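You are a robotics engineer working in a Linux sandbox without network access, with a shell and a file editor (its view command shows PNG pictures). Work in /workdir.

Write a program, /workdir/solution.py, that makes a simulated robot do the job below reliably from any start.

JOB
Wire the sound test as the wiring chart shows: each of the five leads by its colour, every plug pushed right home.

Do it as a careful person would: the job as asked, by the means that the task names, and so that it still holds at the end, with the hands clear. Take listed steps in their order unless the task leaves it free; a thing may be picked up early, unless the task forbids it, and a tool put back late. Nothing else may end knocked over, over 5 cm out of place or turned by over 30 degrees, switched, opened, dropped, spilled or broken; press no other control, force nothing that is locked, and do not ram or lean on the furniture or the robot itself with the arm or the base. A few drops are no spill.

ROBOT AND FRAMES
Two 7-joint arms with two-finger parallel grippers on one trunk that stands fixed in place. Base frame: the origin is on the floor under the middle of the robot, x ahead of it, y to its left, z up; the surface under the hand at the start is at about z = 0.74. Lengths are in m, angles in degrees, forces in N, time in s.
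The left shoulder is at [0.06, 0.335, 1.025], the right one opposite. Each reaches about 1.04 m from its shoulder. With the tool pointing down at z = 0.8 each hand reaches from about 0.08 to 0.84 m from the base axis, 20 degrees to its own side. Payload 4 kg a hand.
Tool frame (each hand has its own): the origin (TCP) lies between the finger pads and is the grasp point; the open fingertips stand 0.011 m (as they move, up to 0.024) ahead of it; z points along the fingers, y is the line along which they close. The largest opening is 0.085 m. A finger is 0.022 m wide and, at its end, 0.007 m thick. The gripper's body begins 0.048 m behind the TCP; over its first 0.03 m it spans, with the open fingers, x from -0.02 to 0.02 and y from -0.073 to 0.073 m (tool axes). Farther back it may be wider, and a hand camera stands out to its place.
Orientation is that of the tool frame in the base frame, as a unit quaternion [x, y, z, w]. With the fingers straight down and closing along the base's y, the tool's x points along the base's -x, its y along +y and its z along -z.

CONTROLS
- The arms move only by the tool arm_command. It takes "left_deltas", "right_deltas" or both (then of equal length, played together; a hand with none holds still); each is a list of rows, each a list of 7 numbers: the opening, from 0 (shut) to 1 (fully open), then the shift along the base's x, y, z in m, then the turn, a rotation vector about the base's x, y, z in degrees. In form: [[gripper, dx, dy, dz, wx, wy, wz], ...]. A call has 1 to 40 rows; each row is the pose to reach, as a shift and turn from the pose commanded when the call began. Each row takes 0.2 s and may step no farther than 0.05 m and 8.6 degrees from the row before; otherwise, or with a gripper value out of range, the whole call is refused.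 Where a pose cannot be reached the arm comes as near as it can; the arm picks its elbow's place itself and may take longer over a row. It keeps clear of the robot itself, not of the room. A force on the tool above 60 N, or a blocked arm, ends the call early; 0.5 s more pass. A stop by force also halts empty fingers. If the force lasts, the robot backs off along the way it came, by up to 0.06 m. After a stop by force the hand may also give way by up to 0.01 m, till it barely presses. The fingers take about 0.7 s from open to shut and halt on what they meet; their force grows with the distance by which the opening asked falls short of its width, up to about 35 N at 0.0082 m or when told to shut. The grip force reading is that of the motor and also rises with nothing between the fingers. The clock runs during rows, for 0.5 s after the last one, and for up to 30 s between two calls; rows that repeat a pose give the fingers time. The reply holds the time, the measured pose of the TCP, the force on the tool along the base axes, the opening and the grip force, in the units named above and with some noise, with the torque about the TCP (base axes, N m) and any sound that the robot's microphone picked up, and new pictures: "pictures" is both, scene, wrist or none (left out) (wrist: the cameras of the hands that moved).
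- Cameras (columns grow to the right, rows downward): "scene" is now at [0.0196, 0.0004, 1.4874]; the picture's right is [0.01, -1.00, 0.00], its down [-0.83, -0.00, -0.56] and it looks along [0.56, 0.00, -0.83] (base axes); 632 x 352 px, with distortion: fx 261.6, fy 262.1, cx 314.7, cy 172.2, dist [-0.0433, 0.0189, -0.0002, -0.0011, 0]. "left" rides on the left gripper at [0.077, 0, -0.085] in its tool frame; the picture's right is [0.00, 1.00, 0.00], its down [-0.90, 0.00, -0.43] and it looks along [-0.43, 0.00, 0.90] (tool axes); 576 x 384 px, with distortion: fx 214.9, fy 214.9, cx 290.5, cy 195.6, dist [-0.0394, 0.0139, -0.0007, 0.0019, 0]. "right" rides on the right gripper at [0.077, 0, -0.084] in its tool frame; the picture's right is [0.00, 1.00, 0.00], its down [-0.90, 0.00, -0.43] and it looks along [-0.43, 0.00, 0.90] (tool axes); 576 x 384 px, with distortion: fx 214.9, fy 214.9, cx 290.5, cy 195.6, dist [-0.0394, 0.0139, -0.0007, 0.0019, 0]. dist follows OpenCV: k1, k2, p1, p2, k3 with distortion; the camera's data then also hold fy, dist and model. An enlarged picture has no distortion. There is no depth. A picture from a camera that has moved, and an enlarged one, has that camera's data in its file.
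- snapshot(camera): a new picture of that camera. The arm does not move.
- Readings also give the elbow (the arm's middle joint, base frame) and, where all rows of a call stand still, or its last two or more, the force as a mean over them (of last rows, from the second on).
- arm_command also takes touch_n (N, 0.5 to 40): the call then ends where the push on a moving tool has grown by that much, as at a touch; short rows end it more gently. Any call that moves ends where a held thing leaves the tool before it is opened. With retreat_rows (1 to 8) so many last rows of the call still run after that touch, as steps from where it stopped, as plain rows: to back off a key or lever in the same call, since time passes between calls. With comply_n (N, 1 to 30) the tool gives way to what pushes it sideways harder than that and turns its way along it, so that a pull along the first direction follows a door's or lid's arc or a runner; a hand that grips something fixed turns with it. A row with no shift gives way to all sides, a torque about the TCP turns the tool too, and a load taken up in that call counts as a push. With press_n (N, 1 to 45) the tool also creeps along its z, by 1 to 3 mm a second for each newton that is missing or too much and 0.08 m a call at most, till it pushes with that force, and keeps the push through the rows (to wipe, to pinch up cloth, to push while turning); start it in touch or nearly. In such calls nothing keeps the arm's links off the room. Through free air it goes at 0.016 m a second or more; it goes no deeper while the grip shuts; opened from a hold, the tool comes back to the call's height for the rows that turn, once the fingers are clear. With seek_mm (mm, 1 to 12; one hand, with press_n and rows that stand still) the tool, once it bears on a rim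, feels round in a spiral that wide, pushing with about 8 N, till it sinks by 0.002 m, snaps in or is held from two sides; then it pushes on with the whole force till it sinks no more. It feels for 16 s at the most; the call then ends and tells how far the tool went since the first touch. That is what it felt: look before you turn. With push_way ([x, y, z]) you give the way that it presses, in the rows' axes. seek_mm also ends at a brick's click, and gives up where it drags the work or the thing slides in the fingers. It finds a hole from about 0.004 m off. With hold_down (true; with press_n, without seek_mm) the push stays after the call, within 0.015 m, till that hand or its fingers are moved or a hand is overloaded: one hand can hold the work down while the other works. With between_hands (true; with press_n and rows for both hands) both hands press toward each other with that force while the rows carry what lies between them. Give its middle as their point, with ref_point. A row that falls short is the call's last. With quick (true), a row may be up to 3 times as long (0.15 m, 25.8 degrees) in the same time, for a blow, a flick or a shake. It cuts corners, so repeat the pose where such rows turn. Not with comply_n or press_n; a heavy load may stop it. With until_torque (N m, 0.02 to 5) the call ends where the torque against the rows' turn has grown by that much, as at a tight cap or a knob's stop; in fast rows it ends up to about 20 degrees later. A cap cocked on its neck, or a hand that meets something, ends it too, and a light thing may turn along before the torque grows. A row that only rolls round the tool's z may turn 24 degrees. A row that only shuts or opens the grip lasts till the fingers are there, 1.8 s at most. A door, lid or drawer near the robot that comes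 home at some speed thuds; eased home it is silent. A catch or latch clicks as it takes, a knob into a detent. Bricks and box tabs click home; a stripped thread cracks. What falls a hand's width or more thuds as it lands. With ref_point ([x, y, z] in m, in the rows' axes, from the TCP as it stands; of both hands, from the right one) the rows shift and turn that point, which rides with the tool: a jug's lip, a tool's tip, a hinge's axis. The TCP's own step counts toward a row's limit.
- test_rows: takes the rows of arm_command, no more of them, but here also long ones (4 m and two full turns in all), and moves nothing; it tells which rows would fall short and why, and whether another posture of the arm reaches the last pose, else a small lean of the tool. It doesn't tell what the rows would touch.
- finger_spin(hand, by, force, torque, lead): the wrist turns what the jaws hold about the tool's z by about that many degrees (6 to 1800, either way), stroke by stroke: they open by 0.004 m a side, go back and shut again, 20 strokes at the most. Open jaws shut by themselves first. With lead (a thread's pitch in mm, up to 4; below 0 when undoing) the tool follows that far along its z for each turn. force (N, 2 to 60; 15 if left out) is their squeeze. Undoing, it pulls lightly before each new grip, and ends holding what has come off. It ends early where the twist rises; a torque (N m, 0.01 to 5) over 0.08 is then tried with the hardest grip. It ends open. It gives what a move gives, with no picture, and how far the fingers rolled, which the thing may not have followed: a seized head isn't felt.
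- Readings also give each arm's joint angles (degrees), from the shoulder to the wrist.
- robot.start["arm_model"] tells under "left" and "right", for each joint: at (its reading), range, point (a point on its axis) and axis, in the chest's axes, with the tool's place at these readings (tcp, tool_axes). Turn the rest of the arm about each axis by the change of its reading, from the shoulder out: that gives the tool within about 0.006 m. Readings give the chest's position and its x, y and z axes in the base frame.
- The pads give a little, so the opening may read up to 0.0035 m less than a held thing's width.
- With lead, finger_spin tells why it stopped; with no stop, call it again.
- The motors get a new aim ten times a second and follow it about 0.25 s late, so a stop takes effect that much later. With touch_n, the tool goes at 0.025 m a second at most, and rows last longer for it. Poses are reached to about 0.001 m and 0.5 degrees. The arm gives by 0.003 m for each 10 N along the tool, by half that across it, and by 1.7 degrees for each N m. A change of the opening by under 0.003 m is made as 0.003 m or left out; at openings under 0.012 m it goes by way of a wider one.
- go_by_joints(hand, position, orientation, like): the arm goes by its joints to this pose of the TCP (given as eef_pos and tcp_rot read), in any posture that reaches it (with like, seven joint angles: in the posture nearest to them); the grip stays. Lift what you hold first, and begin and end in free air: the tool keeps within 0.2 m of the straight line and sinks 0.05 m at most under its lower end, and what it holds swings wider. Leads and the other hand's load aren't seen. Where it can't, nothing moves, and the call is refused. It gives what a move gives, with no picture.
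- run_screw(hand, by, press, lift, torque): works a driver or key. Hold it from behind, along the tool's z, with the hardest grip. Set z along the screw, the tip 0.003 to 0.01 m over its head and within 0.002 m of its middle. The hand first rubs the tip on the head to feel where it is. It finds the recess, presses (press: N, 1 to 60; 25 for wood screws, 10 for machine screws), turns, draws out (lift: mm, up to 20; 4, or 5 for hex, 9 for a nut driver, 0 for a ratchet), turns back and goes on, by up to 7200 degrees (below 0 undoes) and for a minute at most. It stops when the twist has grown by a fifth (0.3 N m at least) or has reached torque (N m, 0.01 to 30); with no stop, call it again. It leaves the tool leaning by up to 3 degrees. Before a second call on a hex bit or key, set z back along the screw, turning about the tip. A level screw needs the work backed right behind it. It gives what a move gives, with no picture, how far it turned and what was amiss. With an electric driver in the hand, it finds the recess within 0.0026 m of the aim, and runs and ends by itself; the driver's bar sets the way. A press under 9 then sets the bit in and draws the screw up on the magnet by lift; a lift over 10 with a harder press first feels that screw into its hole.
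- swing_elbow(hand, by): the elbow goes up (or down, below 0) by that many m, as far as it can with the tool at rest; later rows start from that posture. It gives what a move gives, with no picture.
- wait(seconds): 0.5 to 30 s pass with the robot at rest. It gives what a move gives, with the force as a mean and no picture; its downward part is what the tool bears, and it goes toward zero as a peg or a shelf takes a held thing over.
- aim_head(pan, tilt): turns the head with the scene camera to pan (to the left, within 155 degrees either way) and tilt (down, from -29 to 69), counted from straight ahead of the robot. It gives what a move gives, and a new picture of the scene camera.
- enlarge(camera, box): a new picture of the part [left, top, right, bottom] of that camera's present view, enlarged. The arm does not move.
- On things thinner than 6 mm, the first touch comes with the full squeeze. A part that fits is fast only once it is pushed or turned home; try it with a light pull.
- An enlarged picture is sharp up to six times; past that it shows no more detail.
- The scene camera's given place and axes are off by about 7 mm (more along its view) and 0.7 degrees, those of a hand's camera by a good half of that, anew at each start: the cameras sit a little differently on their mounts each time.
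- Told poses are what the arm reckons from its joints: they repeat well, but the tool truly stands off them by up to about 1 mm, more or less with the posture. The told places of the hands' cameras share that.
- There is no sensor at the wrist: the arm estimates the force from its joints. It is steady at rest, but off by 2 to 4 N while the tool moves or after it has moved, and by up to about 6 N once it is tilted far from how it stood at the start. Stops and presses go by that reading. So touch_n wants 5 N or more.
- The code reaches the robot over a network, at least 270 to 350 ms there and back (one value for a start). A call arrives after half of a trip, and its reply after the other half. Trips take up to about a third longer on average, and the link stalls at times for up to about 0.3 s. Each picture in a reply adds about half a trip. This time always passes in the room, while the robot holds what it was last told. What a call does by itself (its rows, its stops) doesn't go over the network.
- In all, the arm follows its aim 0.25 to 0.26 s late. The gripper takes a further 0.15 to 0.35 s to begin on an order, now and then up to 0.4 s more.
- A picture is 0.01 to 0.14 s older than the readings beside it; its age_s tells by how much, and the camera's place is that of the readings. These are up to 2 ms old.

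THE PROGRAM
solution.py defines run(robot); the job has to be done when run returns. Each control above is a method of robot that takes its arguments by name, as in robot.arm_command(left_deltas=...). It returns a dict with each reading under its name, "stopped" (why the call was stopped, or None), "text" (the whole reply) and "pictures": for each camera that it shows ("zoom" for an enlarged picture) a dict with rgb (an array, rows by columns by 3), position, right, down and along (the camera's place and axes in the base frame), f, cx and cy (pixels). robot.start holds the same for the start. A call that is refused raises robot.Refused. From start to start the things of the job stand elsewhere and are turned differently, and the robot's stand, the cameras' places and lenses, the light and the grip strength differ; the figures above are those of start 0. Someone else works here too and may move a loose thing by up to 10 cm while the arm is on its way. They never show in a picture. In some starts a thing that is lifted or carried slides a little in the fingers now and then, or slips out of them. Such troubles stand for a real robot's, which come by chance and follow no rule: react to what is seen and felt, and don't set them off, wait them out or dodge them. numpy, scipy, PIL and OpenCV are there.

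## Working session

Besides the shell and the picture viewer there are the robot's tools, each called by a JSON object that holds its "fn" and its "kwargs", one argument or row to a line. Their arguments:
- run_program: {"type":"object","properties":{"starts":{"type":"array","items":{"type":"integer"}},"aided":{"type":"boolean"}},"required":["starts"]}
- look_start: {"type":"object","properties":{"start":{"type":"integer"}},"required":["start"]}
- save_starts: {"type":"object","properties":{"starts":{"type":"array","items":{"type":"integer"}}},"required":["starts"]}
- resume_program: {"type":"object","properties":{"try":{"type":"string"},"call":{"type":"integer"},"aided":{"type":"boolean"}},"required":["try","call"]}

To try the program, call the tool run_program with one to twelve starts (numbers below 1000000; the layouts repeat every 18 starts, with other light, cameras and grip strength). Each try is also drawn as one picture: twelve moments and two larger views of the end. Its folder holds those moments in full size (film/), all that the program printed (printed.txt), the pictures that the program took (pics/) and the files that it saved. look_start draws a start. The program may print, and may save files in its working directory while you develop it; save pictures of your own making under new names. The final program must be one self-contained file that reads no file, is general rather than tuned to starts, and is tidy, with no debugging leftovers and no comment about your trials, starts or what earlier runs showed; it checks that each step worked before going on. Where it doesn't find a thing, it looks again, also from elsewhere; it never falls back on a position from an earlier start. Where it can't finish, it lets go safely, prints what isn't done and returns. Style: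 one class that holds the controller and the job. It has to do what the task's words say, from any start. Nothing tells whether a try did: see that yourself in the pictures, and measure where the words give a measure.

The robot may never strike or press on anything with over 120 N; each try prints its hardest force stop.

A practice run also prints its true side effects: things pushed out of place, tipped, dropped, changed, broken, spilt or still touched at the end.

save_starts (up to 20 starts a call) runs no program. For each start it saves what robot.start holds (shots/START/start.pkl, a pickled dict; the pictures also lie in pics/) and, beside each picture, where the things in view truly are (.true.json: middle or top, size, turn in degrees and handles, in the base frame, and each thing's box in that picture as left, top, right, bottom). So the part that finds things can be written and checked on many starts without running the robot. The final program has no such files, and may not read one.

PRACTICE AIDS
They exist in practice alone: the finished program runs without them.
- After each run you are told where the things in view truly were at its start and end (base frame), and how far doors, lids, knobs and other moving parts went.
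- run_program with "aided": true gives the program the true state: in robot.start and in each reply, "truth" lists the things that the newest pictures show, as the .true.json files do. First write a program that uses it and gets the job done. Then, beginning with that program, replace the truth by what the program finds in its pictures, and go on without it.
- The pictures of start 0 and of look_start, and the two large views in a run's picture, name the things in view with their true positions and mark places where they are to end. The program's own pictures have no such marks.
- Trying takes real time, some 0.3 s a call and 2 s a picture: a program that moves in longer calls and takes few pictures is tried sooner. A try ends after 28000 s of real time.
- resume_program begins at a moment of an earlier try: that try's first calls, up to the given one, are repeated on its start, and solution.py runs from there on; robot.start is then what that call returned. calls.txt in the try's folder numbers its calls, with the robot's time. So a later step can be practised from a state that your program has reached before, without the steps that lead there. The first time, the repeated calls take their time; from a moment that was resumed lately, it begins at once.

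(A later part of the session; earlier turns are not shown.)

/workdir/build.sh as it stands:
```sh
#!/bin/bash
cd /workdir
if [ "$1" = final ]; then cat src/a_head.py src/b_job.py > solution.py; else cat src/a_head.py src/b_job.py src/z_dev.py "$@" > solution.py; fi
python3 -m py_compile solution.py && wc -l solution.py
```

```bash
cd /workdir && sed -n 320,472p src/a_head.py
```

```text
    for _ in range(2):
        at = middle + spokes[:, None] * radii[:, None]
        slope = gaussian_filter1d(map_coordinates(patch, [at[..., 1], at[..., 0]], order=1, mode="nearest"),
                                  4, axis=1, order=1, mode="nearest")
        peak = np.clip(slope - 0.5 * slope.max(1, keepdims=True), 0, None) ** 2
        edge = (peak * radii).sum(1) / (peak.sum(1) + 1e-9)
        weight = np.ones(60)
        for _ in range(8):
            circle = np.linalg.lstsq(design * weight[:, None], edge * weight, rcond=None)[0]
            miss = (edge - design @ circle) * step
            weight = 1 / (1 + (miss / 0.0003) ** 2)
        middle += circle[1:]
    if likeness < 0.75 or (np.abs(miss) < 0.0005).mean() < 0.7:
        return None
    return guess + (middle - half) @ np.array([left, UP]) * step


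def fit_mount(views, row, row_known=False):
    """Fit how a camera sits on its mount, and the sockets' places, to the discs in its views.

    Gives the mount, the sockets, how often each was seen and the mean miss (m); or None.
    """
    mount, sockets, left = np.zeros(6), row_points(*row), heading(row[2] + 90)
    origins, axes = np.array([v.origin for v in views]), np.array([v.axes for v in views])
    unknowns = np.zeros(40)
    row_spread = np.array([0.0003, 0.0003, 0.0003, 0.05] if row_known else [0.03, 0.03, 0.0008, 3.0])
    spread = np.r_[[0.006] * 3, [0.009] * 3, row_spread, [0.0002 if row_known else 0.001] * 30]

    def places(values):
        shifted = row_points(row[0] + values[6], row[1] + values[7], row[2] + values[9])
        return shifted + UP * values[8] + values[10:].reshape(10, 3)

    for search in (0.02, 0.008, 0.003):
        seen = []
        for k, view in enumerate(remounted(v, mount) for v in views):
            for i, socket in enumerate(sockets):
                if row_known or np.linalg.norm(socket - view.origin) < 0.34:
                    disc = find_disc(view, socket, left, search)
                    if disc is not None:
                        seen.append((k, i, view.axes @ unit(disc - view.origin)))
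        if len(seen) < 6:
            return None
        ks, which, rays = (np.array(column) for column in zip(*seen))

        def misses(values):
            q = np.einsum("nij,nj->ni", axes[ks], places(values)[which] - origins[ks]) - values[:3]
            return np.cross(Rotation.from_rotvec(values[3:6]).apply(q), rays)

        def costs(scaled):
            miss = misses(scaled * spread) / 0.0003
            return np.r_[(miss / (1 + (miss ** 2).sum(1, keepdims=True)) ** 0.25).ravel(), scaled]

        unknowns = least_squares(costs, unknowns / spread).x * spread
        mount, sockets = unknowns[:6], places(unknowns)
    return mount, sockets, np.bincount(which, minlength=10), np.linalg.norm(misses(unknowns), axis=1).mean()


def read_chart(view):
    """The colours of the chart's ten dots from left to right, or None."""
    logs = np.log(cv2.GaussianBlur(view.rgb.astype(np.float32), (0, 0), 0.8) + 6)
    paper = logs.reshape(-1, 3)[logs.min(2).ravel() >= np.percentile(logs.min(2), 85)]
    logs -= np.median(paper, 0)
    scale = view.focal[0] / 1000
    ink = cv2.morphologyEx(logs.min(2), cv2.MORPH_BLACKHAT, np.ones((int(25 * scale) | 1,) * 2, np.uint8))
    disc = cv2.getStructuringElement(cv2.MORPH_ELLIPSE, (int(9 * scale) | 1,) * 2)
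    _, _, stats, middles = cv2.connectedComponentsWithStats(cv2.morphologyEx(np.uint8(ink > 0.4), cv2.MORPH_OPEN, disc))
    dots = middles[1:][stats[1:, 2:4].max(1) < 26 * scale]
    dots = dots[np.argsort(dots[:, 0])]
    for first, last in itertools.combinations(range(len(dots)), 2):
        span = dots[last] - dots[first]
        between = dots[first:last + 1]
        line = between[np.abs((between - dots[first]) @ unit(np.array([-span[1], span[0]]))) < 4 * scale]
        if len(line) != 10 or np.diff(line[:, 0]).max() > 3 * np.diff(line[:, 0]).min():
            continue
        chart = []
        for u, v in line.round().astype(int):
            red, green, blue = logs[v - 1:v + 2, u - 1:u + 2].mean((0, 1))
            chroma = np.array([red - green, blue - green])
            if np.linalg.norm(chroma) < 0.3:
                chart.append("black")
            else:
                chart.append(max(CHROMA, key=lambda colour: unit(np.array(CHROMA[colour])) @ chroma))
        if all(chart.count(colour) == 2 for colour in COLOURS):
            return chart
    return None


# ---------------------------------------------------------------- plugs

def search_plugs(image, points, count):
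    """Search one colour's image of a level grid of points for plugs; gives up to count of (likeness, middle, yaw)."""
    to_index = np.linalg.pinv(np.array([points[1, 0] - points[0, 0], points[0, 1] - points[0, 0]]))
    marks = []
    for along, across, weight in PLUG_PATTERN:
        marks += [(x, y, weight / (len(along) * len(across))) for x in along for y in across]
    marks = np.array(marks)
    yaws = np.arange(-180, 180, 4)
    offsets = np.array([np.c_[marks[:, :2], np.zeros(len(marks))] @ turn("z", yaw).T @ to_index for yaw in yaws])
    thick = cv2.blur(image, (9, 9))
    found = []
    for _ in range(count + 4):
        cell = peak = np.unravel_index(thick.argmax(), thick.shape)
        if thick[peak] < 0.45:
            break
        for shifts in (np.mgrid[-16:17:2, -16:17:2], np.mgrid[-2:3, -2:3]):
            cells = np.clip(cell + shifts.reshape(2, -1).T, 0, np.array(image.shape) - 1)
            at = cells[:, None, None] + offsets
            likeness = map_coordinates(image, [at[..., 0], at[..., 1]], order=1) @ marks[:, 2]
            best, yaw = np.unravel_index(likeness.argmax(), likeness.shape)
            cell = cells[best]
        found.append((float(likeness.max()), points[tuple(cell)], float(yaws[yaw])))
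        local = (points - found[-1][1]) @ turn("z", yaws[yaw])
        thick[(np.abs(local[..., 0] + 0.003) < 0.024) & (np.abs(local[..., 1]) < 0.009)] = 0
        thick[np.linalg.norm(points - points[peak], axis=2) < 0.005] = 0
    return best_plugs(found, count)


def best_plugs(found, count):
    """The likeliest count of the plugs found, without those that are part of a likelier one."""
    kept = []
    for plug in sorted(found, key=lambda p: -p[0]):
        apart = [(plug[1] - middle) @ turn("z", yaw) for _, middle, yaw in kept]
        if plug[0] > 0.5 and not any(abs(x + 0.008) < 0.03 and abs(y) < 0.01 for x, y, _ in apart):
            kept.append(plug)
    return kept[:count]


def find_lump(points):
    """Where a lead's points lie as thick as a plug, however it is tilted, and its direction from the cord; or None."""
    counts = cKDTree(points).query_ball_point(points, 0.007, return_length=True)
    if counts.max(initial=0) < 110:
        return None
    middle = points[np.linalg.norm(points - points[counts.argmax()], axis=1) < 0.016].mean(0)
    ring = points[np.abs(np.linalg.norm(points - middle, axis=1) - 0.029) < 0.004]
    return (middle, unit(middle - np.median(ring, 0))) if len(ring) else None


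def plug_edges(colour, middle, yaw, behind=0.045):
    """Points along both upper edges of a level plug, from its pin's tip to this far behind its middle."""
    along = np.arange(HALF_LENGTH + PIN[colour], -behind, -0.001)
    half = np.interp(along, [-HALF_LENGTH - BOOT_LENGTH, -HALF_LENGTH], [CORD_RADIUS, BOOT_RADII[0]])
    half = np.where(np.abs(along) <= HALF_LENGTH, HALF_WIDTH, np.where(along > 0, CORD_RADIUS, half))
    return middle + np.vstack([np.c_[along, half, half], np.c_[along, -half, half]]) @ turn("z", yaw).T


def plug_outline(eye):
    """Points on a plug's outline seen from eye and their outward normals, in the plug's own axes."""
    look = unit(-eye)
    first = unit(np.cross(look, [1.0, 0.01, 0.0]))
    angles = np.linspace(0, 2 * np.pi, 144, endpoint=False)
    rays = np.outer(np.cos(angles), first) + np.outer(np.sin(angles), np.cross(look, first))
    core = np.array([HALF_LENGTH, HALF_WIDTH, HALF_WIDTH]) - CORNER
    corners = np.array(list(itertools.product((-1, 1), repeat=3))) * core
```

```bash
cd /workdir && sed -n 1,270p src/b_job.py
```

```text
class SoundTest:
    """Controls the robot and does the job."""

    def __init__(self, robot):
        self.robot = robot
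        self.reading = dict(robot.start)
        self.grip = {hand: 1.0 for hand in HANDS}
        self.plain = {camera: make_view(picture) for camera, picture in robot.start["pictures"].items()}
        self.tool_at_plain = {hand: self.pose(hand) for hand in HANDS}
        self.mount = {camera: np.zeros(6) for camera in self.plain}
        self.trim = {camera: np.zeros(6) for camera in self.plain}
        self.sockets = {}
        self.row = self.chart = self.cords = None
        self.pushed_home, self.wired, self.firm = set(), set(), set()
        self.moves, self.failures = [0] * len(SOCKET_ROW), [0] * len(SOCKET_ROW)
        self.tried = {colour: [] for colour in COLOURS}

    # ------------------------------------------------------------ moving

    def pose(self, hand):
        return (np.array(self.reading[hand + "_eef_pos"], float),
                Rotation.from_quat(self.reading[hand + "_tcp_rot"]).as_matrix())

    def rows(self, hand, poses, step):
        """Rows that lead from where the hand is through the poses, and rest on the last."""
        start, start_axes = at, axes = self.pose(hand)
        rows = []
        for goal, goal_axes in poses:
            swing = Rotation.from_matrix(goal_axes @ axes.T).as_rotvec(degrees=True)
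            count = int(max(np.linalg.norm(goal - at) / step, np.linalg.norm(swing) / 7.5)) + 1
            for share in np.arange(1, count + 1) / count:
                turned = Rotation.from_rotvec(swing * share, degrees=True) * Rotation.from_matrix(axes @ start_axes.T)
                rows.append([self.grip[hand], *(at + (goal - at) * share - start), *turned.as_rotvec(degrees=True)])
            at, axes = goal, goal_axes
        return np.array(rows + rows[-1:] * 2)

    def command(self, rows, **options):
        self.reading = self.robot.arm_command(**{hand + "_deltas": np.asarray(rows[hand], float).tolist() for hand in rows},
                                              **options)
        return self.reading

    def move(self, hand, *poses, step=0.045, **options):
        """Lead one hand through the poses; tells whether it got to the last one."""
        for pose in poses[:-1]:
            if len(self.rows(hand, poses, step)) <= 40:
                break
            if not self.move(hand, pose, step=step):
                return False
            poses = poses[1:]
        rows = self.rows(hand, poses, step)
        while len(rows) > 40:
            if self.command({hand: rows[:36]})["stopped"]:
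                return False
            rows = self.rows(hand, poses, step)
        stopped = self.command({hand: rows}, **options)["stopped"]
        return not stopped and np.linalg.norm(self.pose(hand)[0] - poses[-1][0]) < 0.005

    def set_gap(self, hand, gap):
        self.grip[hand] = gap / FULL_OPENING
        return self.command({hand: [[self.grip[hand], 0, 0, 0, 0, 0, 0]]})[hand + "_finger_gap"]

    def take_posture(self, hand, at, axes):
        """Go to a pose in free air by the joints, so that the elbow ends out to the side."""
        with contextlib.suppress(self.robot.Refused):
            self.reading = self.robot.go_by_joints(hand=hand, position=at.tolist(), like=list(POSTURE),
                                                   orientation=Rotation.from_matrix(axes).as_quat().tolist())

    def park(self, hand, shift=(0, 0, 0)):
        """Take the hand up and aside, from where its camera overlooks the leads."""
        if self.row is None:
            goal = np.array([0.36, 0.40 * SIDE[hand], 1.0]), tool_axes(0, 0)
            self.take_posture(hand, *goal)
        else:
            goal = (np.array([self.row[0] - 0.15, 0.55 * self.row[1] + 0.33 * SIDE[hand], 1.0]) + shift,
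                    turn("x", -33 * SIDE[hand]) @ tool_axes(0, 0))
        at, axes = self.pose(hand)
        if np.linalg.norm(at - goal[0]) > 0.015:
            self.grip[hand] = 1.0 if at[2] > BENCH + 0.08 else self.grip[hand]
            rise = [(np.array([at[0] - 0.01, at[1], TRAVEL_HEIGHT]), axes)] if at[2] < TRAVEL_HEIGHT - 0.01 else []
            if self.move(hand, *rise, goal) and abs(self.reading[hand + "_joint angles"][1] - POSTURE[1]) > 35:
                self.take_posture(hand, *goal)

    # ------------------------------------------------------------ looking

    def look(self, camera, points):
        """An enlarged view of the points."""
        plain = self.plain[camera]
        if camera in HANDS:
            (then, axes_then), (now, axes_now) = self.tool_at_plain[camera], self.pose(camera)
            change = axes_now @ axes_then.T
            plain = SimpleNamespace(**{**vars(plain), "origin": now + change @ (plain.origin - then),
                                       "axes": plain.axes @ change.T})
        uv = project(remounted(plain, self.mount[camera]), np.reshape(points, (-1, 3)))
        size = np.array(plain.rgb.shape[1::-1])
        half = np.maximum(np.ptp(uv, axis=0) / 2 + 2, size / 12)
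        middle = np.clip((uv.min(0) + uv.max(0)) / 2, 0, size)
        box = np.clip([middle - half, middle + half], 0, size).round().astype(int).ravel().tolist()
        return remounted(make_view(self.robot.enlarge(camera=camera, box=box)["pictures"]["zoom"]), self.mount[camera])

    def on_bench(self, out, left, height=0.0):
        """The points that lie out from the panel, left of its middle and over the bench."""
        x, y, yaw = self.row
        return grid(np.array([x, y, BENCH + height]), -heading(yaw), heading(yaw + 90), out, left)

    def find_instruments(self):
        for pan, tilt in ((0, 50), (0, 42), (12, 48), (-12, 48), (0, 58)):
            self.reading = self.robot.aim_head(pan=pan, tilt=tilt)
            self.plain["scene"] = make_view(self.reading["pictures"]["scene"])
            self.row = find_socket_row(self.plain["scene"])
            if self.row is None:
                continue
            self.chart = read_chart(self.look("scene", [self.on_bench([-0.15, -0.3], [-0.3, 0.3], height)
                                                         for height in (0.08, 0.32)]))
            if self.chart is not None:
                return
        raise RuntimeError("the sockets or the wiring chart were not found")

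    def calibrate(self, hand):
        """Look at the sockets from several sides, to learn their places and how this hand's camera sits."""
        views = []
        for shift in (0.0, 0.04):
            for yaw, pitch, distance, height, left in LOOKS_AT_SOCKETS:
                yaw = self.row[2] + yaw * SIDE[hand]
                aim = self.on_bench([0], [(left + shift) * SIDE[hand]], height)[0, 0]
                self.move(hand, (aim - distance * heading(yaw), tool_axes(yaw, pitch)), pictures="wrist")
                views.append(make_view(self.reading["pictures"][hand]))
            fit = fit_mount(views, self.row)
            if fit is not None and fit[3] < 0.0005 and (fit[2] >= 2).sum() >= 5:
                self.mount[hand], self.sockets[hand] = fit[:2]
                return
        raise RuntimeError(f"the {hand} hand's camera could not make out the sockets")

    def calibrate_head(self):
        sockets = (self.sockets["left"] + self.sockets["right"]) / 2
        yaw = yaw_of(SOCKET_ROW @ (sockets - sockets.mean(0))) - 90
        row = (*(sockets - row_points(0, 0, yaw)).mean(0)[:2], yaw)
        self.mount["scene"][:3] = self.plain["scene"].axes @ np.array([row[0] - self.row[0], row[1] - self.row[1], 0])
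        self.row = row
        first = self.mount["scene"]
        fit = fit_mount([self.look("scene", self.on_bench([-0.04, 0.04], [-0.32, 0.3], SOCKET_HEIGHT))], row, True)
        if fit is not None:
            self.mount["scene"] = first + fit[0]

    def overlook(self, shift, far, right):
        """Views of the bench from the head and from both hands."""
        for hand in HANDS:
            self.park(hand, shift)
        area = self.on_bench(np.linspace(-0.01, far, 4), np.linspace(right, 0.33, 4))
        ground = self.on_bench(np.arange(0.04, 0.26, 0.01), np.arange(-0.35, 0.28, 0.01))
        views = {camera: add_colour_maps(self.look(camera, area), ground) for camera in ("scene", *HANDS)}
        if not self.pushed_home:
            bench = self.on_bench(np.arange(0.04, 0.28, 0.001), np.arange(-0.38, 0.3, 0.001), CORD_RADIUS)
            self.trim.update({hand: align(views[hand], views["scene"], bench) for hand in HANDS})
        return [remounted(view, self.trim[camera]) for camera, view in views.items()]

    def prepare(self):
        for hand in HANDS:
            self.park(hand)
        self.find_instruments()
        for hand in HANDS:
            self.calibrate(hand)
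            self.park(hand)
        self.calibrate_head()

    def in_panel(self, points):
        """Points as (out from the panel, to the left of its middle)."""
        return ((points - [*self.row[:2], 0]) @ turn("z", self.row[2]))[..., :2] * [-1, 1]

    def home(self, hand, socket):
        """Where the middle of a plug is when it is right home in the socket."""
        return self.sockets[hand][socket] - HALF_LENGTH * heading(self.row[2])

    def survey(self):
        """Look over the bench, if need be again and wider: check the seated plugs, and give the loose ones."""
        for shift, far, right in OVERLOOKS:
            views = self.overlook(shift, far, right)
            self.wired = {socket for socket in self.pushed_home if self.shows_seated(views, socket)}
            area = self.on_bench(np.arange(0.008, far, 0.001), np.arange(right, 0.32, 0.001))
            cloud, colours = carve(views, (area[::2, ::2] + height * UP for height in np.arange(0.002, 0.058, 0.002)))
            plugs = [plug for k, colour in enumerate(COLOURS)
                     for plug in self.loose_plugs(views, area, colour, cloud[colours == k])]
            if len(plugs) + len(self.wired) == len(SOCKET_ROW):
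                break
        self.map_obstacles(cloud, colours, plugs)
        return plugs

    def shows_seated(self, views, socket):
        body = self.on_bench(np.arange(0.008, 0.025, 0.004), SOCKET_ROW[socket] + np.array([-0.003, 0.003]), SOCKET_HEIGHT)
        return filled(views, body, self.chart[socket]).mean() > 0.4

    def find_plugs(self, views, area, colour, lead, sockets):
        """Up to one plug of this colour for each of the sockets; lead is the points that its lead fills."""
        out, left = np.moveaxis(self.in_panel(area), -1, 0)
        at_other_sockets = (out < 0.053) & (np.abs(left[..., None] - SOCKET_ROW[sockets]) > 0.012).all(-1)
        # A plug may lie on the bench or hang over it, and cords may hide it from all but the head.
        searches = [(HALF_WIDTH + 0.007 * k, views) for k in range(7)] + [(HALF_WIDTH, views[:1])]
        found = []
        for height, witnesses in searches:
            if sum(likeness > 0.75 for likeness, _, _ in found) < len(sockets):
                points = area + height * UP
                image = filled(views, points, colour, witnesses) * ~(at_other_sockets & (height > 0.02))
                found = best_plugs(found + search_plugs(image, points, len(sockets)), len(sockets))
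        plugs, doubtful = [], []
        for likeness, middle, yaw in found:
            tail = trace_cord(lead, middle - 0.02 * heading(yaw), -heading(yaw))
            plug = SimpleNamespace(middle=middle, ahead=heading(yaw), tail=tail, level=True, likeness=likeness)
            (plugs if likeness > 0.7 or len(tail) > 10 else doubtful).append(plug)
        if len(plugs) < len(sockets):
            known = [plug.middle for plug in plugs] + [self.home("left", k) for k in self.wired if self.chart[k] == colour]
            lump = find_lump(lead[np.all([np.linalg.norm(lead - at, axis=1) > 0.022 for at in known + [UP]], 0)])
            tail = trace_cord(lead, lump[0] - 0.02 * lump[1], -lump[1]) if lump else []
            if len(tail) > 10:
                plugs.append(SimpleNamespace(middle=lump[0], ahead=lump[1], tail=tail, level=False, likeness=0))
        doubtful = [plug for plug in doubtful if all(np.linalg.norm(plug.middle - p.middle) > 0.025 for p in plugs)]
        return (plugs + doubtful)[:len(sockets)]

    def loose_plugs(self, views, area, colour, lead):
        """The plugs of one lead that are not seated, each with its socket and the lanes that seating it will cover."""
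        pair = [k for k, wanted in enumerate(self.chart) if wanted == colour]
        sockets = [k for k in pair if k not in self.wired]
        plugs = sorted(self.find_plugs(views, area, colour, lead, sockets), key=lambda plug: -plug.middle[1])
        if len(plugs) == 1:
            sockets.sort(key=lambda k: abs(self.home("left", k)[1] - plugs[0].middle[1]))
        outward = -heading(self.row[2])
        seated = [trace_cord(lead, self.home("left", k) + 0.02 * outward, outward) for k in pair if k in self.wired]
        for socket, plug in zip(sockets, plugs):
            plug.colour, plug.lead, plug.socket, plug.yaw = colour, lead, socket, yaw_of(plug.ahead)
            plug.other_half = np.vstack(seated + [p.tail for p in plugs if p is not plug] + [np.zeros((0, 3))])
            plug.moves, plug.failures, plug.tried = self.moves[socket], self.failures[socket], self.tried[colour]
            plug.hand = choose_hand(plug, self.home("left", socket))
            plug.places = self.in_panel(plug.middle + np.outer([0.02, 0, -0.02], plug.ahead))
            plug.bend = self.in_panel(plug.middle - 0.2 * heading(plug.yaw))
            if len(sockets) == 2:
                plug.lanes = [(np.array([HALF_LENGTH, SOCKET_ROW[socket]]), plug.bend)]
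            else:
                plug.lanes = [(np.array([HALF_LENGTH, SOCKET_ROW[k]]), np.array([0.2, SOCKET_ROW[pair].mean()])) for k in pair]
        return plugs

    def map_obstacles(self, cloud, colours, plugs):
        """Pick out the cords, and give each plug the cords and solid things round it and a grasp between them."""
        black = colours == COLOURS.index("black")
        cord = self.in_panel(cloud)[:, 0] > np.where(black, 0.05, 0.035)
        for plug in plugs:
            along, across, up = ((cloud - plug.middle) @ turn("z", plug.yaw)).T
            own = (colours == COLOURS.index(plug.colour)) & (np.abs(across) < 0.013) & (up < 0.02)
            shadow = black & (np.abs(across) < 0.02) & (up < 0.007)
            cord &= ~((own | shadow) & (along > -0.026) & (along < 0.025))
        cord[cord] = in_long_pieces(cloud[cord])
        self.cords = self.in_panel(cloud[cord & (cloud[:, 2] > BENCH + 0.005)])
        fixed = [self.on_bench([0], np.arange(-0.29, 0.28, 0.002), height)[0] for height in (0.013, 0.04, PANEL_HEIGHT)]
        fixed += [plug_edges(self.chart[k], self.home("left", k), self.row[2]) for k in self.wired]
        for plug in plugs:
            tail = (black | (colours == COLOURS.index(plug.colour))) & (cKDTree(plug.tail).query(cloud)[0] < 0.009)
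            plug.cords = cloud[cord & ~tail]
            plug.solids = np.vstack(fixed + [plug_edges(p.colour, p.middle, p.yaw) for p in plugs if p is not plug])
            plug.grasp = plan_grasp(plug)

    # ------------------------------------------------------------ handling plugs

    def holds_plug(self, hand):
        return self.grip[hand] == 0 and abs(self.reading[hand + "_finger_gap"] - 2 * HALF_WIDTH) < 0.0025

    def withdraw(self, hand):
        """Open a little and rise along the fingers, clear of the cords."""
        self.set_gap(hand, max(0.022, self.reading[hand + "_finger_gap"]))
        at, axes = self.pose(hand)
        self.move(hand, (at - axes[:, 2] * max(0.04, BENCH + 0.095 - at[2]), axes), step=0.02)
```

```bash
cd /workdir && sed -n 270,520p src/b_job.py; cat src/z_dev.py src/y_dev.py
```

```text
    def inspect(self, plug):
        """Look at a plug closely, if need be from two sides, and correct its place; tells whether it is still there."""
        hand, yaw, frame = plug.hand, plug.grasp.yaw, turn("z", plug.yaw)
        axes = tool_axes(yaw, GRASP_PITCH)
        hover = tcp_over(plug.middle, yaw, plug.middle[2] - HALF_WIDTH - BENCH) - 0.078 * axes[:, 2]
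        around = grid(plug.middle, frame[:, 0], frame[:, 1], np.linspace(-0.045, 0.035, 9), np.linspace(-0.04, 0.04, 9))
        aside = hover + turn("z", yaw) @ [0.005, 0.04 * SIDE[hand], 0.02]
        self.grip[hand] = GRASP_GAP / FULL_OPENING
        views = []
        for poses in ([(hover + 0.04 * UP, axes), (hover, axes)], [(aside, axes)]):
            if not self.move(hand, *poses):
                return False
            views.append(add_colour_maps(self.look(hand, around), around))
            middle, fitted, match = fit_plug(views, plug.colour, plug.middle, frame, (0.003, 0.003, 0.001, 3, 3, 6))
            moved = np.linalg.norm(middle - plug.middle)
            if match > 0.75 and moved < 0.006:
                break
        if match < (0.4 if moved < 0.009 else 0.7):
            return False
        plug.middle, plug.yaw, plug.ahead = middle, yaw_of(fitted[:, 0]), fitted[:, 0]
        plug.grasp = plan_grasp(plug)
        return True

    def close_on(self, plug):
        """Bring the fingers down round a plug and shut them; tells whether they got there."""
        hand, grasp = plug.hand, plug.grasp
        axes, left = tool_axes(grasp.yaw, GRASP_PITCH), heading(grasp.yaw + 90)
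        tips, top = grasp.tips, grasp.place[2] + HALF_WIDTH + 0.001 - BENCH

        def over(offset, height):
            return tcp_over(grasp.place, grasp.yaw, tips) + offset * left - axes[:, 2] * (height - tips), axes

        if grasp.entry is None:
            self.grip[hand] = grasp.gap / FULL_OPENING
            self.move(hand, over(grasp.offset, top + 0.06), over(grasp.offset, top + 0.035), step=0.02)
        else:
            self.set_gap(hand, 0)
            self.move(hand, over(grasp.entry, max(0.07, top + 0.02)), step=0.02)
            if not self.move(hand, over(grasp.entry, top), over(grasp.offset, top), step=0.005, touch_n=10):
                self.move(hand, over(grasp.offset, top + 0.005), step=0.005, touch_n=10)
            self.set_gap(hand, grasp.gap)
        if not self.move(hand, over(grasp.offset, tips), step=0.005, touch_n=8):
            if self.pose(hand)[0][2] > over(grasp.offset, top - 0.005)[0][2]:
                return False
            self.move(hand, (self.pose(hand)[0] + 0.001 * UP, axes))
        if abs(grasp.offset) > 0.001:
            self.move(hand, (self.pose(hand)[0] - 0.8 * grasp.offset * left, axes))
        self.set_gap(hand, 0)
        return True

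    def draw_out(self, plug):
        """Draw a hemmed-in plug, held by any part, over the bench into the open."""
        way = plug.grasp.tow
        if way is None:
            ways = [0.04 * heading(yaw) for yaw in range(-180, 180, 15)]
            out, left = self.in_panel(plug.middle + np.array(ways)).T
            inside = (out > 0.045) & (out < 0.24) & (left > -0.38) & (left < 0.29)
            way = way_out(plug, list(itertools.compress(ways, inside)) or ways)
        at, axes = self.pose(plug.hand)
        self.move(plug.hand, (at + 0.002 * UP, axes), (at + 0.002 * UP + way, axes), step=0.005, touch_n=7)

    def take_up(self, plug):
        """Note how the grasped plug sits in the tool's axes, and free it from what stands over it."""
        at, axes = self.pose(plug.hand)
        hold = SimpleNamespace(hand=plug.hand, colour=plug.colour, middle=(plug.middle - at) @ axes * [1, 0, 1],
                               ahead=unit(plug.ahead @ axes * [1, 0, 1]), pitch=GRASP_PITCH)
        if is_pinned(plug):
            self.move(plug.hand, (at - 0.025 * heading(plug.grasp.yaw), axes), step=0.008)
        return hold

    def carry(self, hold, middle):
        """Carry the plug over the cords and down to middle, pointing at the panel; tells whether it got there."""
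        for _ in range(2):
            at, axes = self.pose(hold.hand)
            lifted = at + UP * (CARRY_HEIGHT - (at + axes @ hold.middle)[2]), axes
            over = holding_pose(hold, np.array([*middle[:2], CARRY_HEIGHT]), self.row[2])
            if self.holds_plug(hold.hand) and self.move(hold.hand, lifted, over, holding_pose(hold, middle, self.row[2]),
                                                        step=0.018):
                return self.holds_plug(hold.hand)
        return False

    def lay_down(self, hold, spot):
        """Lower the held plug to the bench at spot; tells whether nothing was in its way."""
        middle = self.on_bench([spot[0]], [spot[1]], HALF_WIDTH)[0, 0]
        if not self.carry(hold, middle + 0.02 * UP):
            return False
        at, axes = holding_pose(hold, middle, self.row[2])
        self.move(hold.hand, (at, axes), step=0.004, touch_n=6)
        return self.pose(hold.hand)[0][2] < at[2] + 0.008

    def check_hold(self, hold):
        """Look how the plug sits between the fingers and correct hold; tells whether it is fit to be pushed."""
        at, axes = self.pose(hold.hand)
        middle, ahead, left = at + axes @ hold.middle, axes @ hold.ahead, axes[:, 1]
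        view = self.look(hold.hand, grid(middle, ahead, left, [-0.045, 0.06], [-0.02, 0.02]))
        add_colour_maps(view, grid(middle, ahead, left, np.linspace(-0.04, -0.025, 4), np.linspace(-0.025, 0.025, 11)))
        middle, frame, match = fit_held_plug(view, hold.colour, middle, np.c_[ahead, left, np.cross(ahead, left)])
        if match < 0.55:
            return False
        hold.middle, hold.ahead = (middle - at) @ axes, unit(frame[:, 0] @ axes * [1, 0, 1])
        pitch = np.degrees(np.arctan2(hold.ahead[2], -hold.ahead[0]))
        if abs(pitch - hold.pitch) > 5:
            hold.pitch = pitch
        return (hold.middle[2] < FINGERTIP + 0.004 and -0.016 < hold.middle[0] < 0.003
                and HOLDING_PITCH[0] - 7 < hold.pitch < HOLDING_PITCH[1] + 5)

    def press(self, hand, force, rock=0.0, **options):
        """Press toward the panel, rocking the tool's pitch on the way; tells whether the plug was heard to snap in."""
        rows = [[0, 0, 0, 0, *(share * rock * heading(self.row[2] - 90))] for share in (0.25, 0.5, 0.75, 1, 1, 1)]
        return "snap" in self.command({hand: rows}, press_n=force, push_way=heading(self.row[2]).tolist(), **options)["text"]

    def seat(self, hold, socket):
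        """Push the held plug home; tells whether it is fast there. If not, it is left in front of the socket."""
        hand, yaw, inward = hold.hand, self.row[2], heading(self.row[2])
        home = self.home(hand, socket)
        before = home - (PIN[hold.colour] + 0.016) * inward
        if not self.carry(hold, before):
            return False
        for force in (22, 27):
            if not self.check_hold(hold):
                return False
            self.move(hand, holding_pose(hold, before + 0.014 * inward, yaw), step=0.005)
            if not self.holds_plug(hand):
                return False
            snapped = self.press(hand, force, seek_mm=4)
            short = (holding_pose(hold, home, yaw)[0] - self.pose(hand)[0]) @ inward
            if not snapped and short < 0.01:
                mouth = home + (HALF_LENGTH + 0.004) * inward - self.pose(hand)[0]
                snapped = any(self.press(hand, force - 3, rock, ref_point=mouth.tolist()) for rock in ROCKS)
                self.press(hand, 2)
            if snapped:
                return True
            at, axes = self.pose(hand)
            self.move(hand, (at - inward * max(0.008, PIN[hold.colour] + 0.008 - short), axes),
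                      holding_pose(hold, before, yaw), step=0.005)
            if not self.holds_plug(hand):
                return False
        return False

    def firm_up(self, hand, socket):
        """Take a seated plug again and push it, since a tug at its cord may have eased it; tells whether it is home."""
        yaw = self.row[2]
        axes = tool_axes(yaw, GRASP_PITCH)
        at = tcp_over(self.home(hand, socket) - 0.006 * heading(yaw), yaw, SOCKET_HEIGHT - HALF_WIDTH)
        self.grip[hand] = GRASP_GAP / FULL_OPENING
        self.move(hand, (at - 0.07 * axes[:, 2], axes), (at - 0.03 * axes[:, 2], axes), step=0.03)
        self.move(hand, (at, axes), step=0.005, touch_n=8)
        went = np.inf
        if self.pose(hand)[0][2] < at[2] + 0.004:
            self.set_gap(hand, 0)
        if self.holds_plug(hand):
            start = self.pose(hand)[0]
            self.press(hand, 19, NOSE_UP / 2, ref_point=(self.home(hand, socket) + HALF_LENGTH * heading(yaw) - start).tolist())
            went = (self.pose(hand)[0] - start) @ heading(yaw)
            self.press(hand, 2)
        self.withdraw(hand)
        return went < 0.004

    # ------------------------------------------------------------ the job

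    def handle(self, plug, spot, plugs):
        """Take a plug and seat it, or lay it aside at spot; tells whether that worked."""
        if plug.grasp.tow is None and not self.inspect(plug):
            plug.tried += [plug.middle + shift * plug.ahead for shift in DRAWING_GRIPS]
            return False
        if not self.close_on(plug):
            return False
        if not plug.grasp.seats:
            if self.reading[plug.hand + "_finger_gap"] > CORD_RADIUS:
                self.draw_out(plug)
            return False
        if not self.holds_plug(plug.hand):
            return False
        hold = self.take_up(plug)
        if spot is not None:
            self.moves[plug.socket] += 1
            if self.lay_down(hold, spot):
                return True
        if self.seat(hold, plug.socket):
            self.pushed_home.add(plug.socket)
            return True
        lane = np.array([0.08, SOCKET_ROW[plug.socket]])
        spots = free_spots(plug, plugs, self.cords) + [(plug.places[1], 0.0)]
        self.lay_down(hold, max(spots, key=lambda free: free[1] - 0.15 * np.linalg.norm(free[0] - lane))[0])
        return False

    def wire_next(self, plugs):
        plug, spot = choose_step(plugs, self.cords)
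        worked = self.handle(plug, spot, plugs)
        self.failures[plug.socket] = 0 if worked else plug.failures + 1
        if not plug.grasp.seats:
            plug.tried.append(plug.grasp.place)
        self.withdraw(plug.hand)
        self.firm = set()

    def firm_up_all(self, sockets):
        for hand in HANDS:
            for socket in sockets:
                if (self.home("left", socket)[1] > 0) == (hand == "left"):
                    if self.firm_up(hand, socket):
                        self.firm.add(socket)
                    else:
                        self.failures[socket] += 1
            self.park(hand)

    def wire(self):
        self.prepare()
        for _ in range(45):
            plugs = self.survey()
            unsure = [socket for socket in sorted(self.wired - self.firm) if self.failures[socket] < 3]
            if plugs:
                self.wire_next(plugs)
            elif len(self.wired) < len(SOCKET_ROW):
                raise RuntimeError("no loose plug is to be seen")
            elif unsure:
                self.firm_up_all(unsure)
            elif self.firm == self.wired:
                return
            else:
                raise RuntimeError("a seated plug could not be pushed once more")
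        raise RuntimeError("too many attempts failed")

    def let_go(self):
        """Lay down whatever is held, and take the hands clear."""
        for hand in HANDS:
            at, axes = self.pose(hand)
            if self.holds_plug(hand):
                back = at - 0.03 * heading(self.row[2])
                self.move(hand, (back, axes), (np.array([*back[:2], BENCH + FINGERTIP]), axes), step=0.005, touch_n=6)
                self.withdraw(hand)
            self.park(hand)

    def run(self):
        try:
            self.wire()
        except (RuntimeError, self.robot.Refused) as trouble:
            self.let_go()
            empty = [socket + 1 for socket in range(len(SOCKET_ROW)) if socket not in self.wired]
            unsure = [socket + 1 for socket in sorted(self.wired - self.firm)]
            print(f"Not finished: {trouble}. Sockets from the left that are empty: {empty}; "
                  f"wired, but not checked by a last push: {unsure}")


def run(robot):
    SoundTest(robot).run()


# ================= DEV =================
import pickle, time, traceback
LOG = open('log.txt', 'w')
np.set_printoptions(precision=4, suppress=True, linewidth=200)
def log(*a): print(*a, file=LOG, flush=True)
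def dump(name, obj): pickle.dump(obj, open(name + '.pkl', 'wb'))
def bare(v): return SimpleNamespace(**{k: x for k, x in vars(v).items() if k not in ('maps', 'light')})
class Proxy:
    def __init__(s, r): s.r = r; s.start = r.start; s.Refused = r.Refused; s.n = 0; s.truth = None
    def __getattr__(s, name):
        def call(**kw):
            rep = getattr(s.r, name)(**kw); s.n += 1
            s.truth = rep.get('truth', s.truth)
            opt = {k: (len(v) if k.endswith('deltas') else v) for k, v in kw.items()}
            hs = [h for h in HANDS if (h + '_deltas' in kw or kw.get('hand') == h) and h + '_eef_pos' in rep]
            extra = [l[:220] for l in rep['text'].split('\n') if not l.startswith(('left_', 'right_', 'left joints', 'right joints', 'chest', 'head', 't:'))] if name != 'enlarge' else ''
            log(f'    #{s.n} {name} {opt} t={rep.get("t")}', *[f"p{rep[h+'_eef_pos']} F{rep[h+'_force']} gap {rep[h+'_finger_gap']} J{np.round(rep[h+'_joint angles']).astype(int).tolist()}" for h in hs], extra or '')
            return rep
        return call
_choose, _fit, _held, _way = choose_step, fit_plug, fit_held_plug, way_out
def gtext(g): return ' '.join(f'{k}={v if v is None or k in ("seats", "yaw") else round(float(v) * 1000, 1)}' if k != 'yaw' else f'yaw={v:.0f}' for k, v in vars(g).items() if k not in ('place', 'tow', 'merit')) + ('' if g.tow is None else f' TOW {np.round(g.tow * 1000)}')
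def choose_step(plugs, cords):
    p, spot = _choose(plugs, cords)
    log('  loose:', *[f"{q.colour}{q.socket}({q.places[1,0]*1000:.0f},{q.places[1,1]*1000:.0f},{q.yaw:.0f} {q.likeness:.2f}{'' if q.grasp.entry is None else ' COVERED'}{'' if q.grasp.seats else ' HEMMED'})" for q in plugs])
    if len(plugs) + len(JOB.wired) != 10: log('MISSING', 10 - len(plugs) - len(JOB.wired))
    log('STEP', JOB.k, p.colour, p.socket, 'stage at' if spot is not None else 'seat', spot)
    return p, spot
def way_out(plug, ways):
    w = _way(plug, ways); log('DRAW', np.round(w * 1000), 'gap', JOB.reading[plug.hand + '_finger_gap']); return w
def fit_held_plug(*a):
    JOB.inhold = True; r = _held(*a); JOB.inhold = False; JOB.match = round(r[2], 2); return r
def fit_plug(views, colour, middle, axes, spread, *a, **k):
    r = _fit(views, colour, middle, axes, spread, *a, **k)
    if JOB.inhold: return r
    JOB.nf += 1; dump(f'fit{JOB.k}_{JOB.nf}', ([bare(v) for v in views], colour, middle, axes, spread, r, JOB.robot.truth))
    log('FIT', colour, 'mid', r[0], 'moved', np.round((r[0] - middle) @ axes * 1000, 1), 'rot', np.round(Rotation.from_matrix(axes.T @ r[1]).as_rotvec(degrees=True), 1), 'match', round(r[2], 2), JOB.true(colour, r[0]))
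    return r
class Dev(SoundTest):
    k = nf = 0; inhold = False
    def true(s, colour, near):
        T = [t for t in (s.robot.truth or []) if t['name'] == colour + ' plug']
        if not T: return ''
        t = min(T, key=lambda t: np.linalg.norm(t['centre'] - near)); y = t['yaw'] + 90
        return f"true-est {np.round((t['centre'] - heading(y) * (PIN[colour] - .01) / 2 - near) * 1000, 1)} yaw {y} tilt {t.get('tilt')}"
    def overlook(s, *a):
        v = super().overlook(*a); s.k += 1; s.nf = 0
        dump(f'survey{s.k}', (s.row, s.mount, s.sockets, [bare(x) for x in v], set(s.pushed_home), s.chart))
        return v
    def survey(s, *a):
        r = super().survey(*a)
        if s.pushed_home != s.wired: log('WIRED CHANGED', s.pushed_home, s.wired)
        return r
    def close_on(s, plug):
        ok = super().close_on(plug)
        log('PICK', plug.hand, 'ok' if ok and (s.holds_plug(plug.hand) or not plug.grasp.seats) else 'FAILED', f'shift={(plug.grasp.place - plug.middle) @ heading(plug.yaw) * 1000:.0f}', gtext(plug.grasp), 'PINNED' if is_pinned(plug) else ''); return ok
    def look(s, *a):
        s.lastview = super().look(*a); return s.lastview
    def check_hold(s, hold):
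        at, axes = s.pose(hold.hand); was = SimpleNamespace(**vars(hold))
        ok = super().check_hold(hold); s.nf += 1
        log('HOLD', ok, 'match', s.match, 'slid', np.round(axes @ (hold.middle - was.middle) * 1000, 1), 'tilt %.1f' % np.degrees(np.arcsin((axes @ hold.ahead)[2])), np.round(hold.middle * 1000, 1), s.true(hold.colour, at + axes @ hold.middle))
        dump(f'hold{s.k}_{s.nf}', (bare(s.lastview), was, at, axes, s.robot.truth, at)); return ok
    def press(s, hand, force, rock=0.0, **o):
        p = s.pose(hand)[0]; r = super().press(hand, force, rock, **o)
        T = [t for t in (s.robot.truth or []) if 'plug' in t['name']]
        log('PRESS', force, rock, 'seek' if 'seek_mm' in o else 'plain', r, 'went', np.round((s.pose(hand)[0] - p) * 1000, 1)); return r
    def seat(s, hold, socket):
        r = super().seat(hold, socket); log('SEAT', hold.colour, socket, r, 'off', np.round((s.pose(hold.hand)[0] - holding_pose(hold, s.home(hold.hand, socket), s.row[2])[0]) * 1000, 1)); return r
    def firm_up(s, hand, socket):
        log('FIRMING', socket); r = super().firm_up(hand, socket); log('FIRM', socket, r); return r
def go(job):
    global JOB
    JOB = job; t0 = time.time()
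    try: JOB.run()
    except Exception: log(traceback.format_exc()); print(traceback.format_exc()[-300:])
    print('wired', len(JOB.wired), 'rounds', JOB.k, 'real', round(time.time() - t0))
def run(robot): go(Dev(Proxy(robot)))
```

```bash
cd /workdir && ./build.sh src/y_dev.py && cat sumlog.py
```

```text
1341 solution.py
import sys,re
for d in sys.argv[1:]:
    print('==',d); out=[]; firming=False; L=open(d+'/log.txt').read().split('\n')
    for l in L:
        if l.startswith('STEP'):
            firming=False; w=l.split(); out.append(f"\n{w[1]}:{w[2]}{w[3]}"+(' stage'+''.join(w[6:]) if w[4]=='stage' else ''))
        elif l.startswith('FIT'):
            m=float(re.search(r'match (\S+)',l)[1]); mv=re.search(r'moved (\[.*?\])',l)[1]
            if m<.8 or max(abs(float(x)) for x in mv[1:-1].split())>3.5: out.append(f' FIT {m} {mv}')
        elif l.startswith('PICK'):
            room=float(re.search(r'room=(\S+)',l)[1])
            if 'FAILED' in l or 'entry=None' not in l or 'seats=False' in l or 'PINNED' in l: out.append(' '+re.sub(r'seats=True | offset=\S+| gap=\S+| tips=\S+|left |right |entry=None |TOW \[.*?\]',lambda m:'TOW' if 'TOW' in m[0] else '',l))
        elif l.startswith('HOLD'):
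            sl=[float(x) for x in re.search(r'slid \[(.*?)\]',l)[1].split()]; t=float(re.search(r'tilt (\S+)',l)[1])
            if 'False' in l or max(map(abs,sl))>2.5 or abs(t)>4.5: out.append(' '+l)
        elif l.startswith('PRESS'):
            w=l.split(); went=[float(x) for x in re.search(r'went \[(.*?)\]',l)[1].split()]
            if w[1]=='19' and firming: out.append(f' {went[0]}')
            elif w[3]=='seek' and w[4]=='False': out.append(f' JAM{went[0]}')
            elif w[3]=='plain' and w[1]!='2': out.append(f' rock{w[2][:-2]}{w[4][0]}')
        elif l.startswith('FIRMING'):
            out.append('' if firming else '\nfirm'); firming=True
        elif l.startswith('FIRM'):
            if 'False' in l: out.append(' '+l)
        elif l.startswith('SEAT'):
            off=[float(x) for x in re.search(r'off \[(.*?)\]',l)[1].split()]
            out.append(' NOSEAT' if 'False' in l else ' ok'+(str(off) if max(map(abs,off))>3.5 else ''))
        elif l.startswith('    #'):
            if "'touch_n': 6" in l and 'thud' not in l and 'left the tool' not in l: continue
            if ('stopped' in l and 'it sank' not in l) or 'thud' in l or 'short' in l: out.append(' '+l.split()[0]+(' touch' if 'tool changed' in l else ' '+re.sub(r"stopped in row \d+ \(\w+ hand\): |; the commanded.*",'',l[l.index('gap'):])[:110]))
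        elif l and not l.startswith('  loose'): out.append(' '+l[:200])
    print(re.sub(r'( ok|stage\S*)\n',r'\1 | ',''.join(out).strip()))
```

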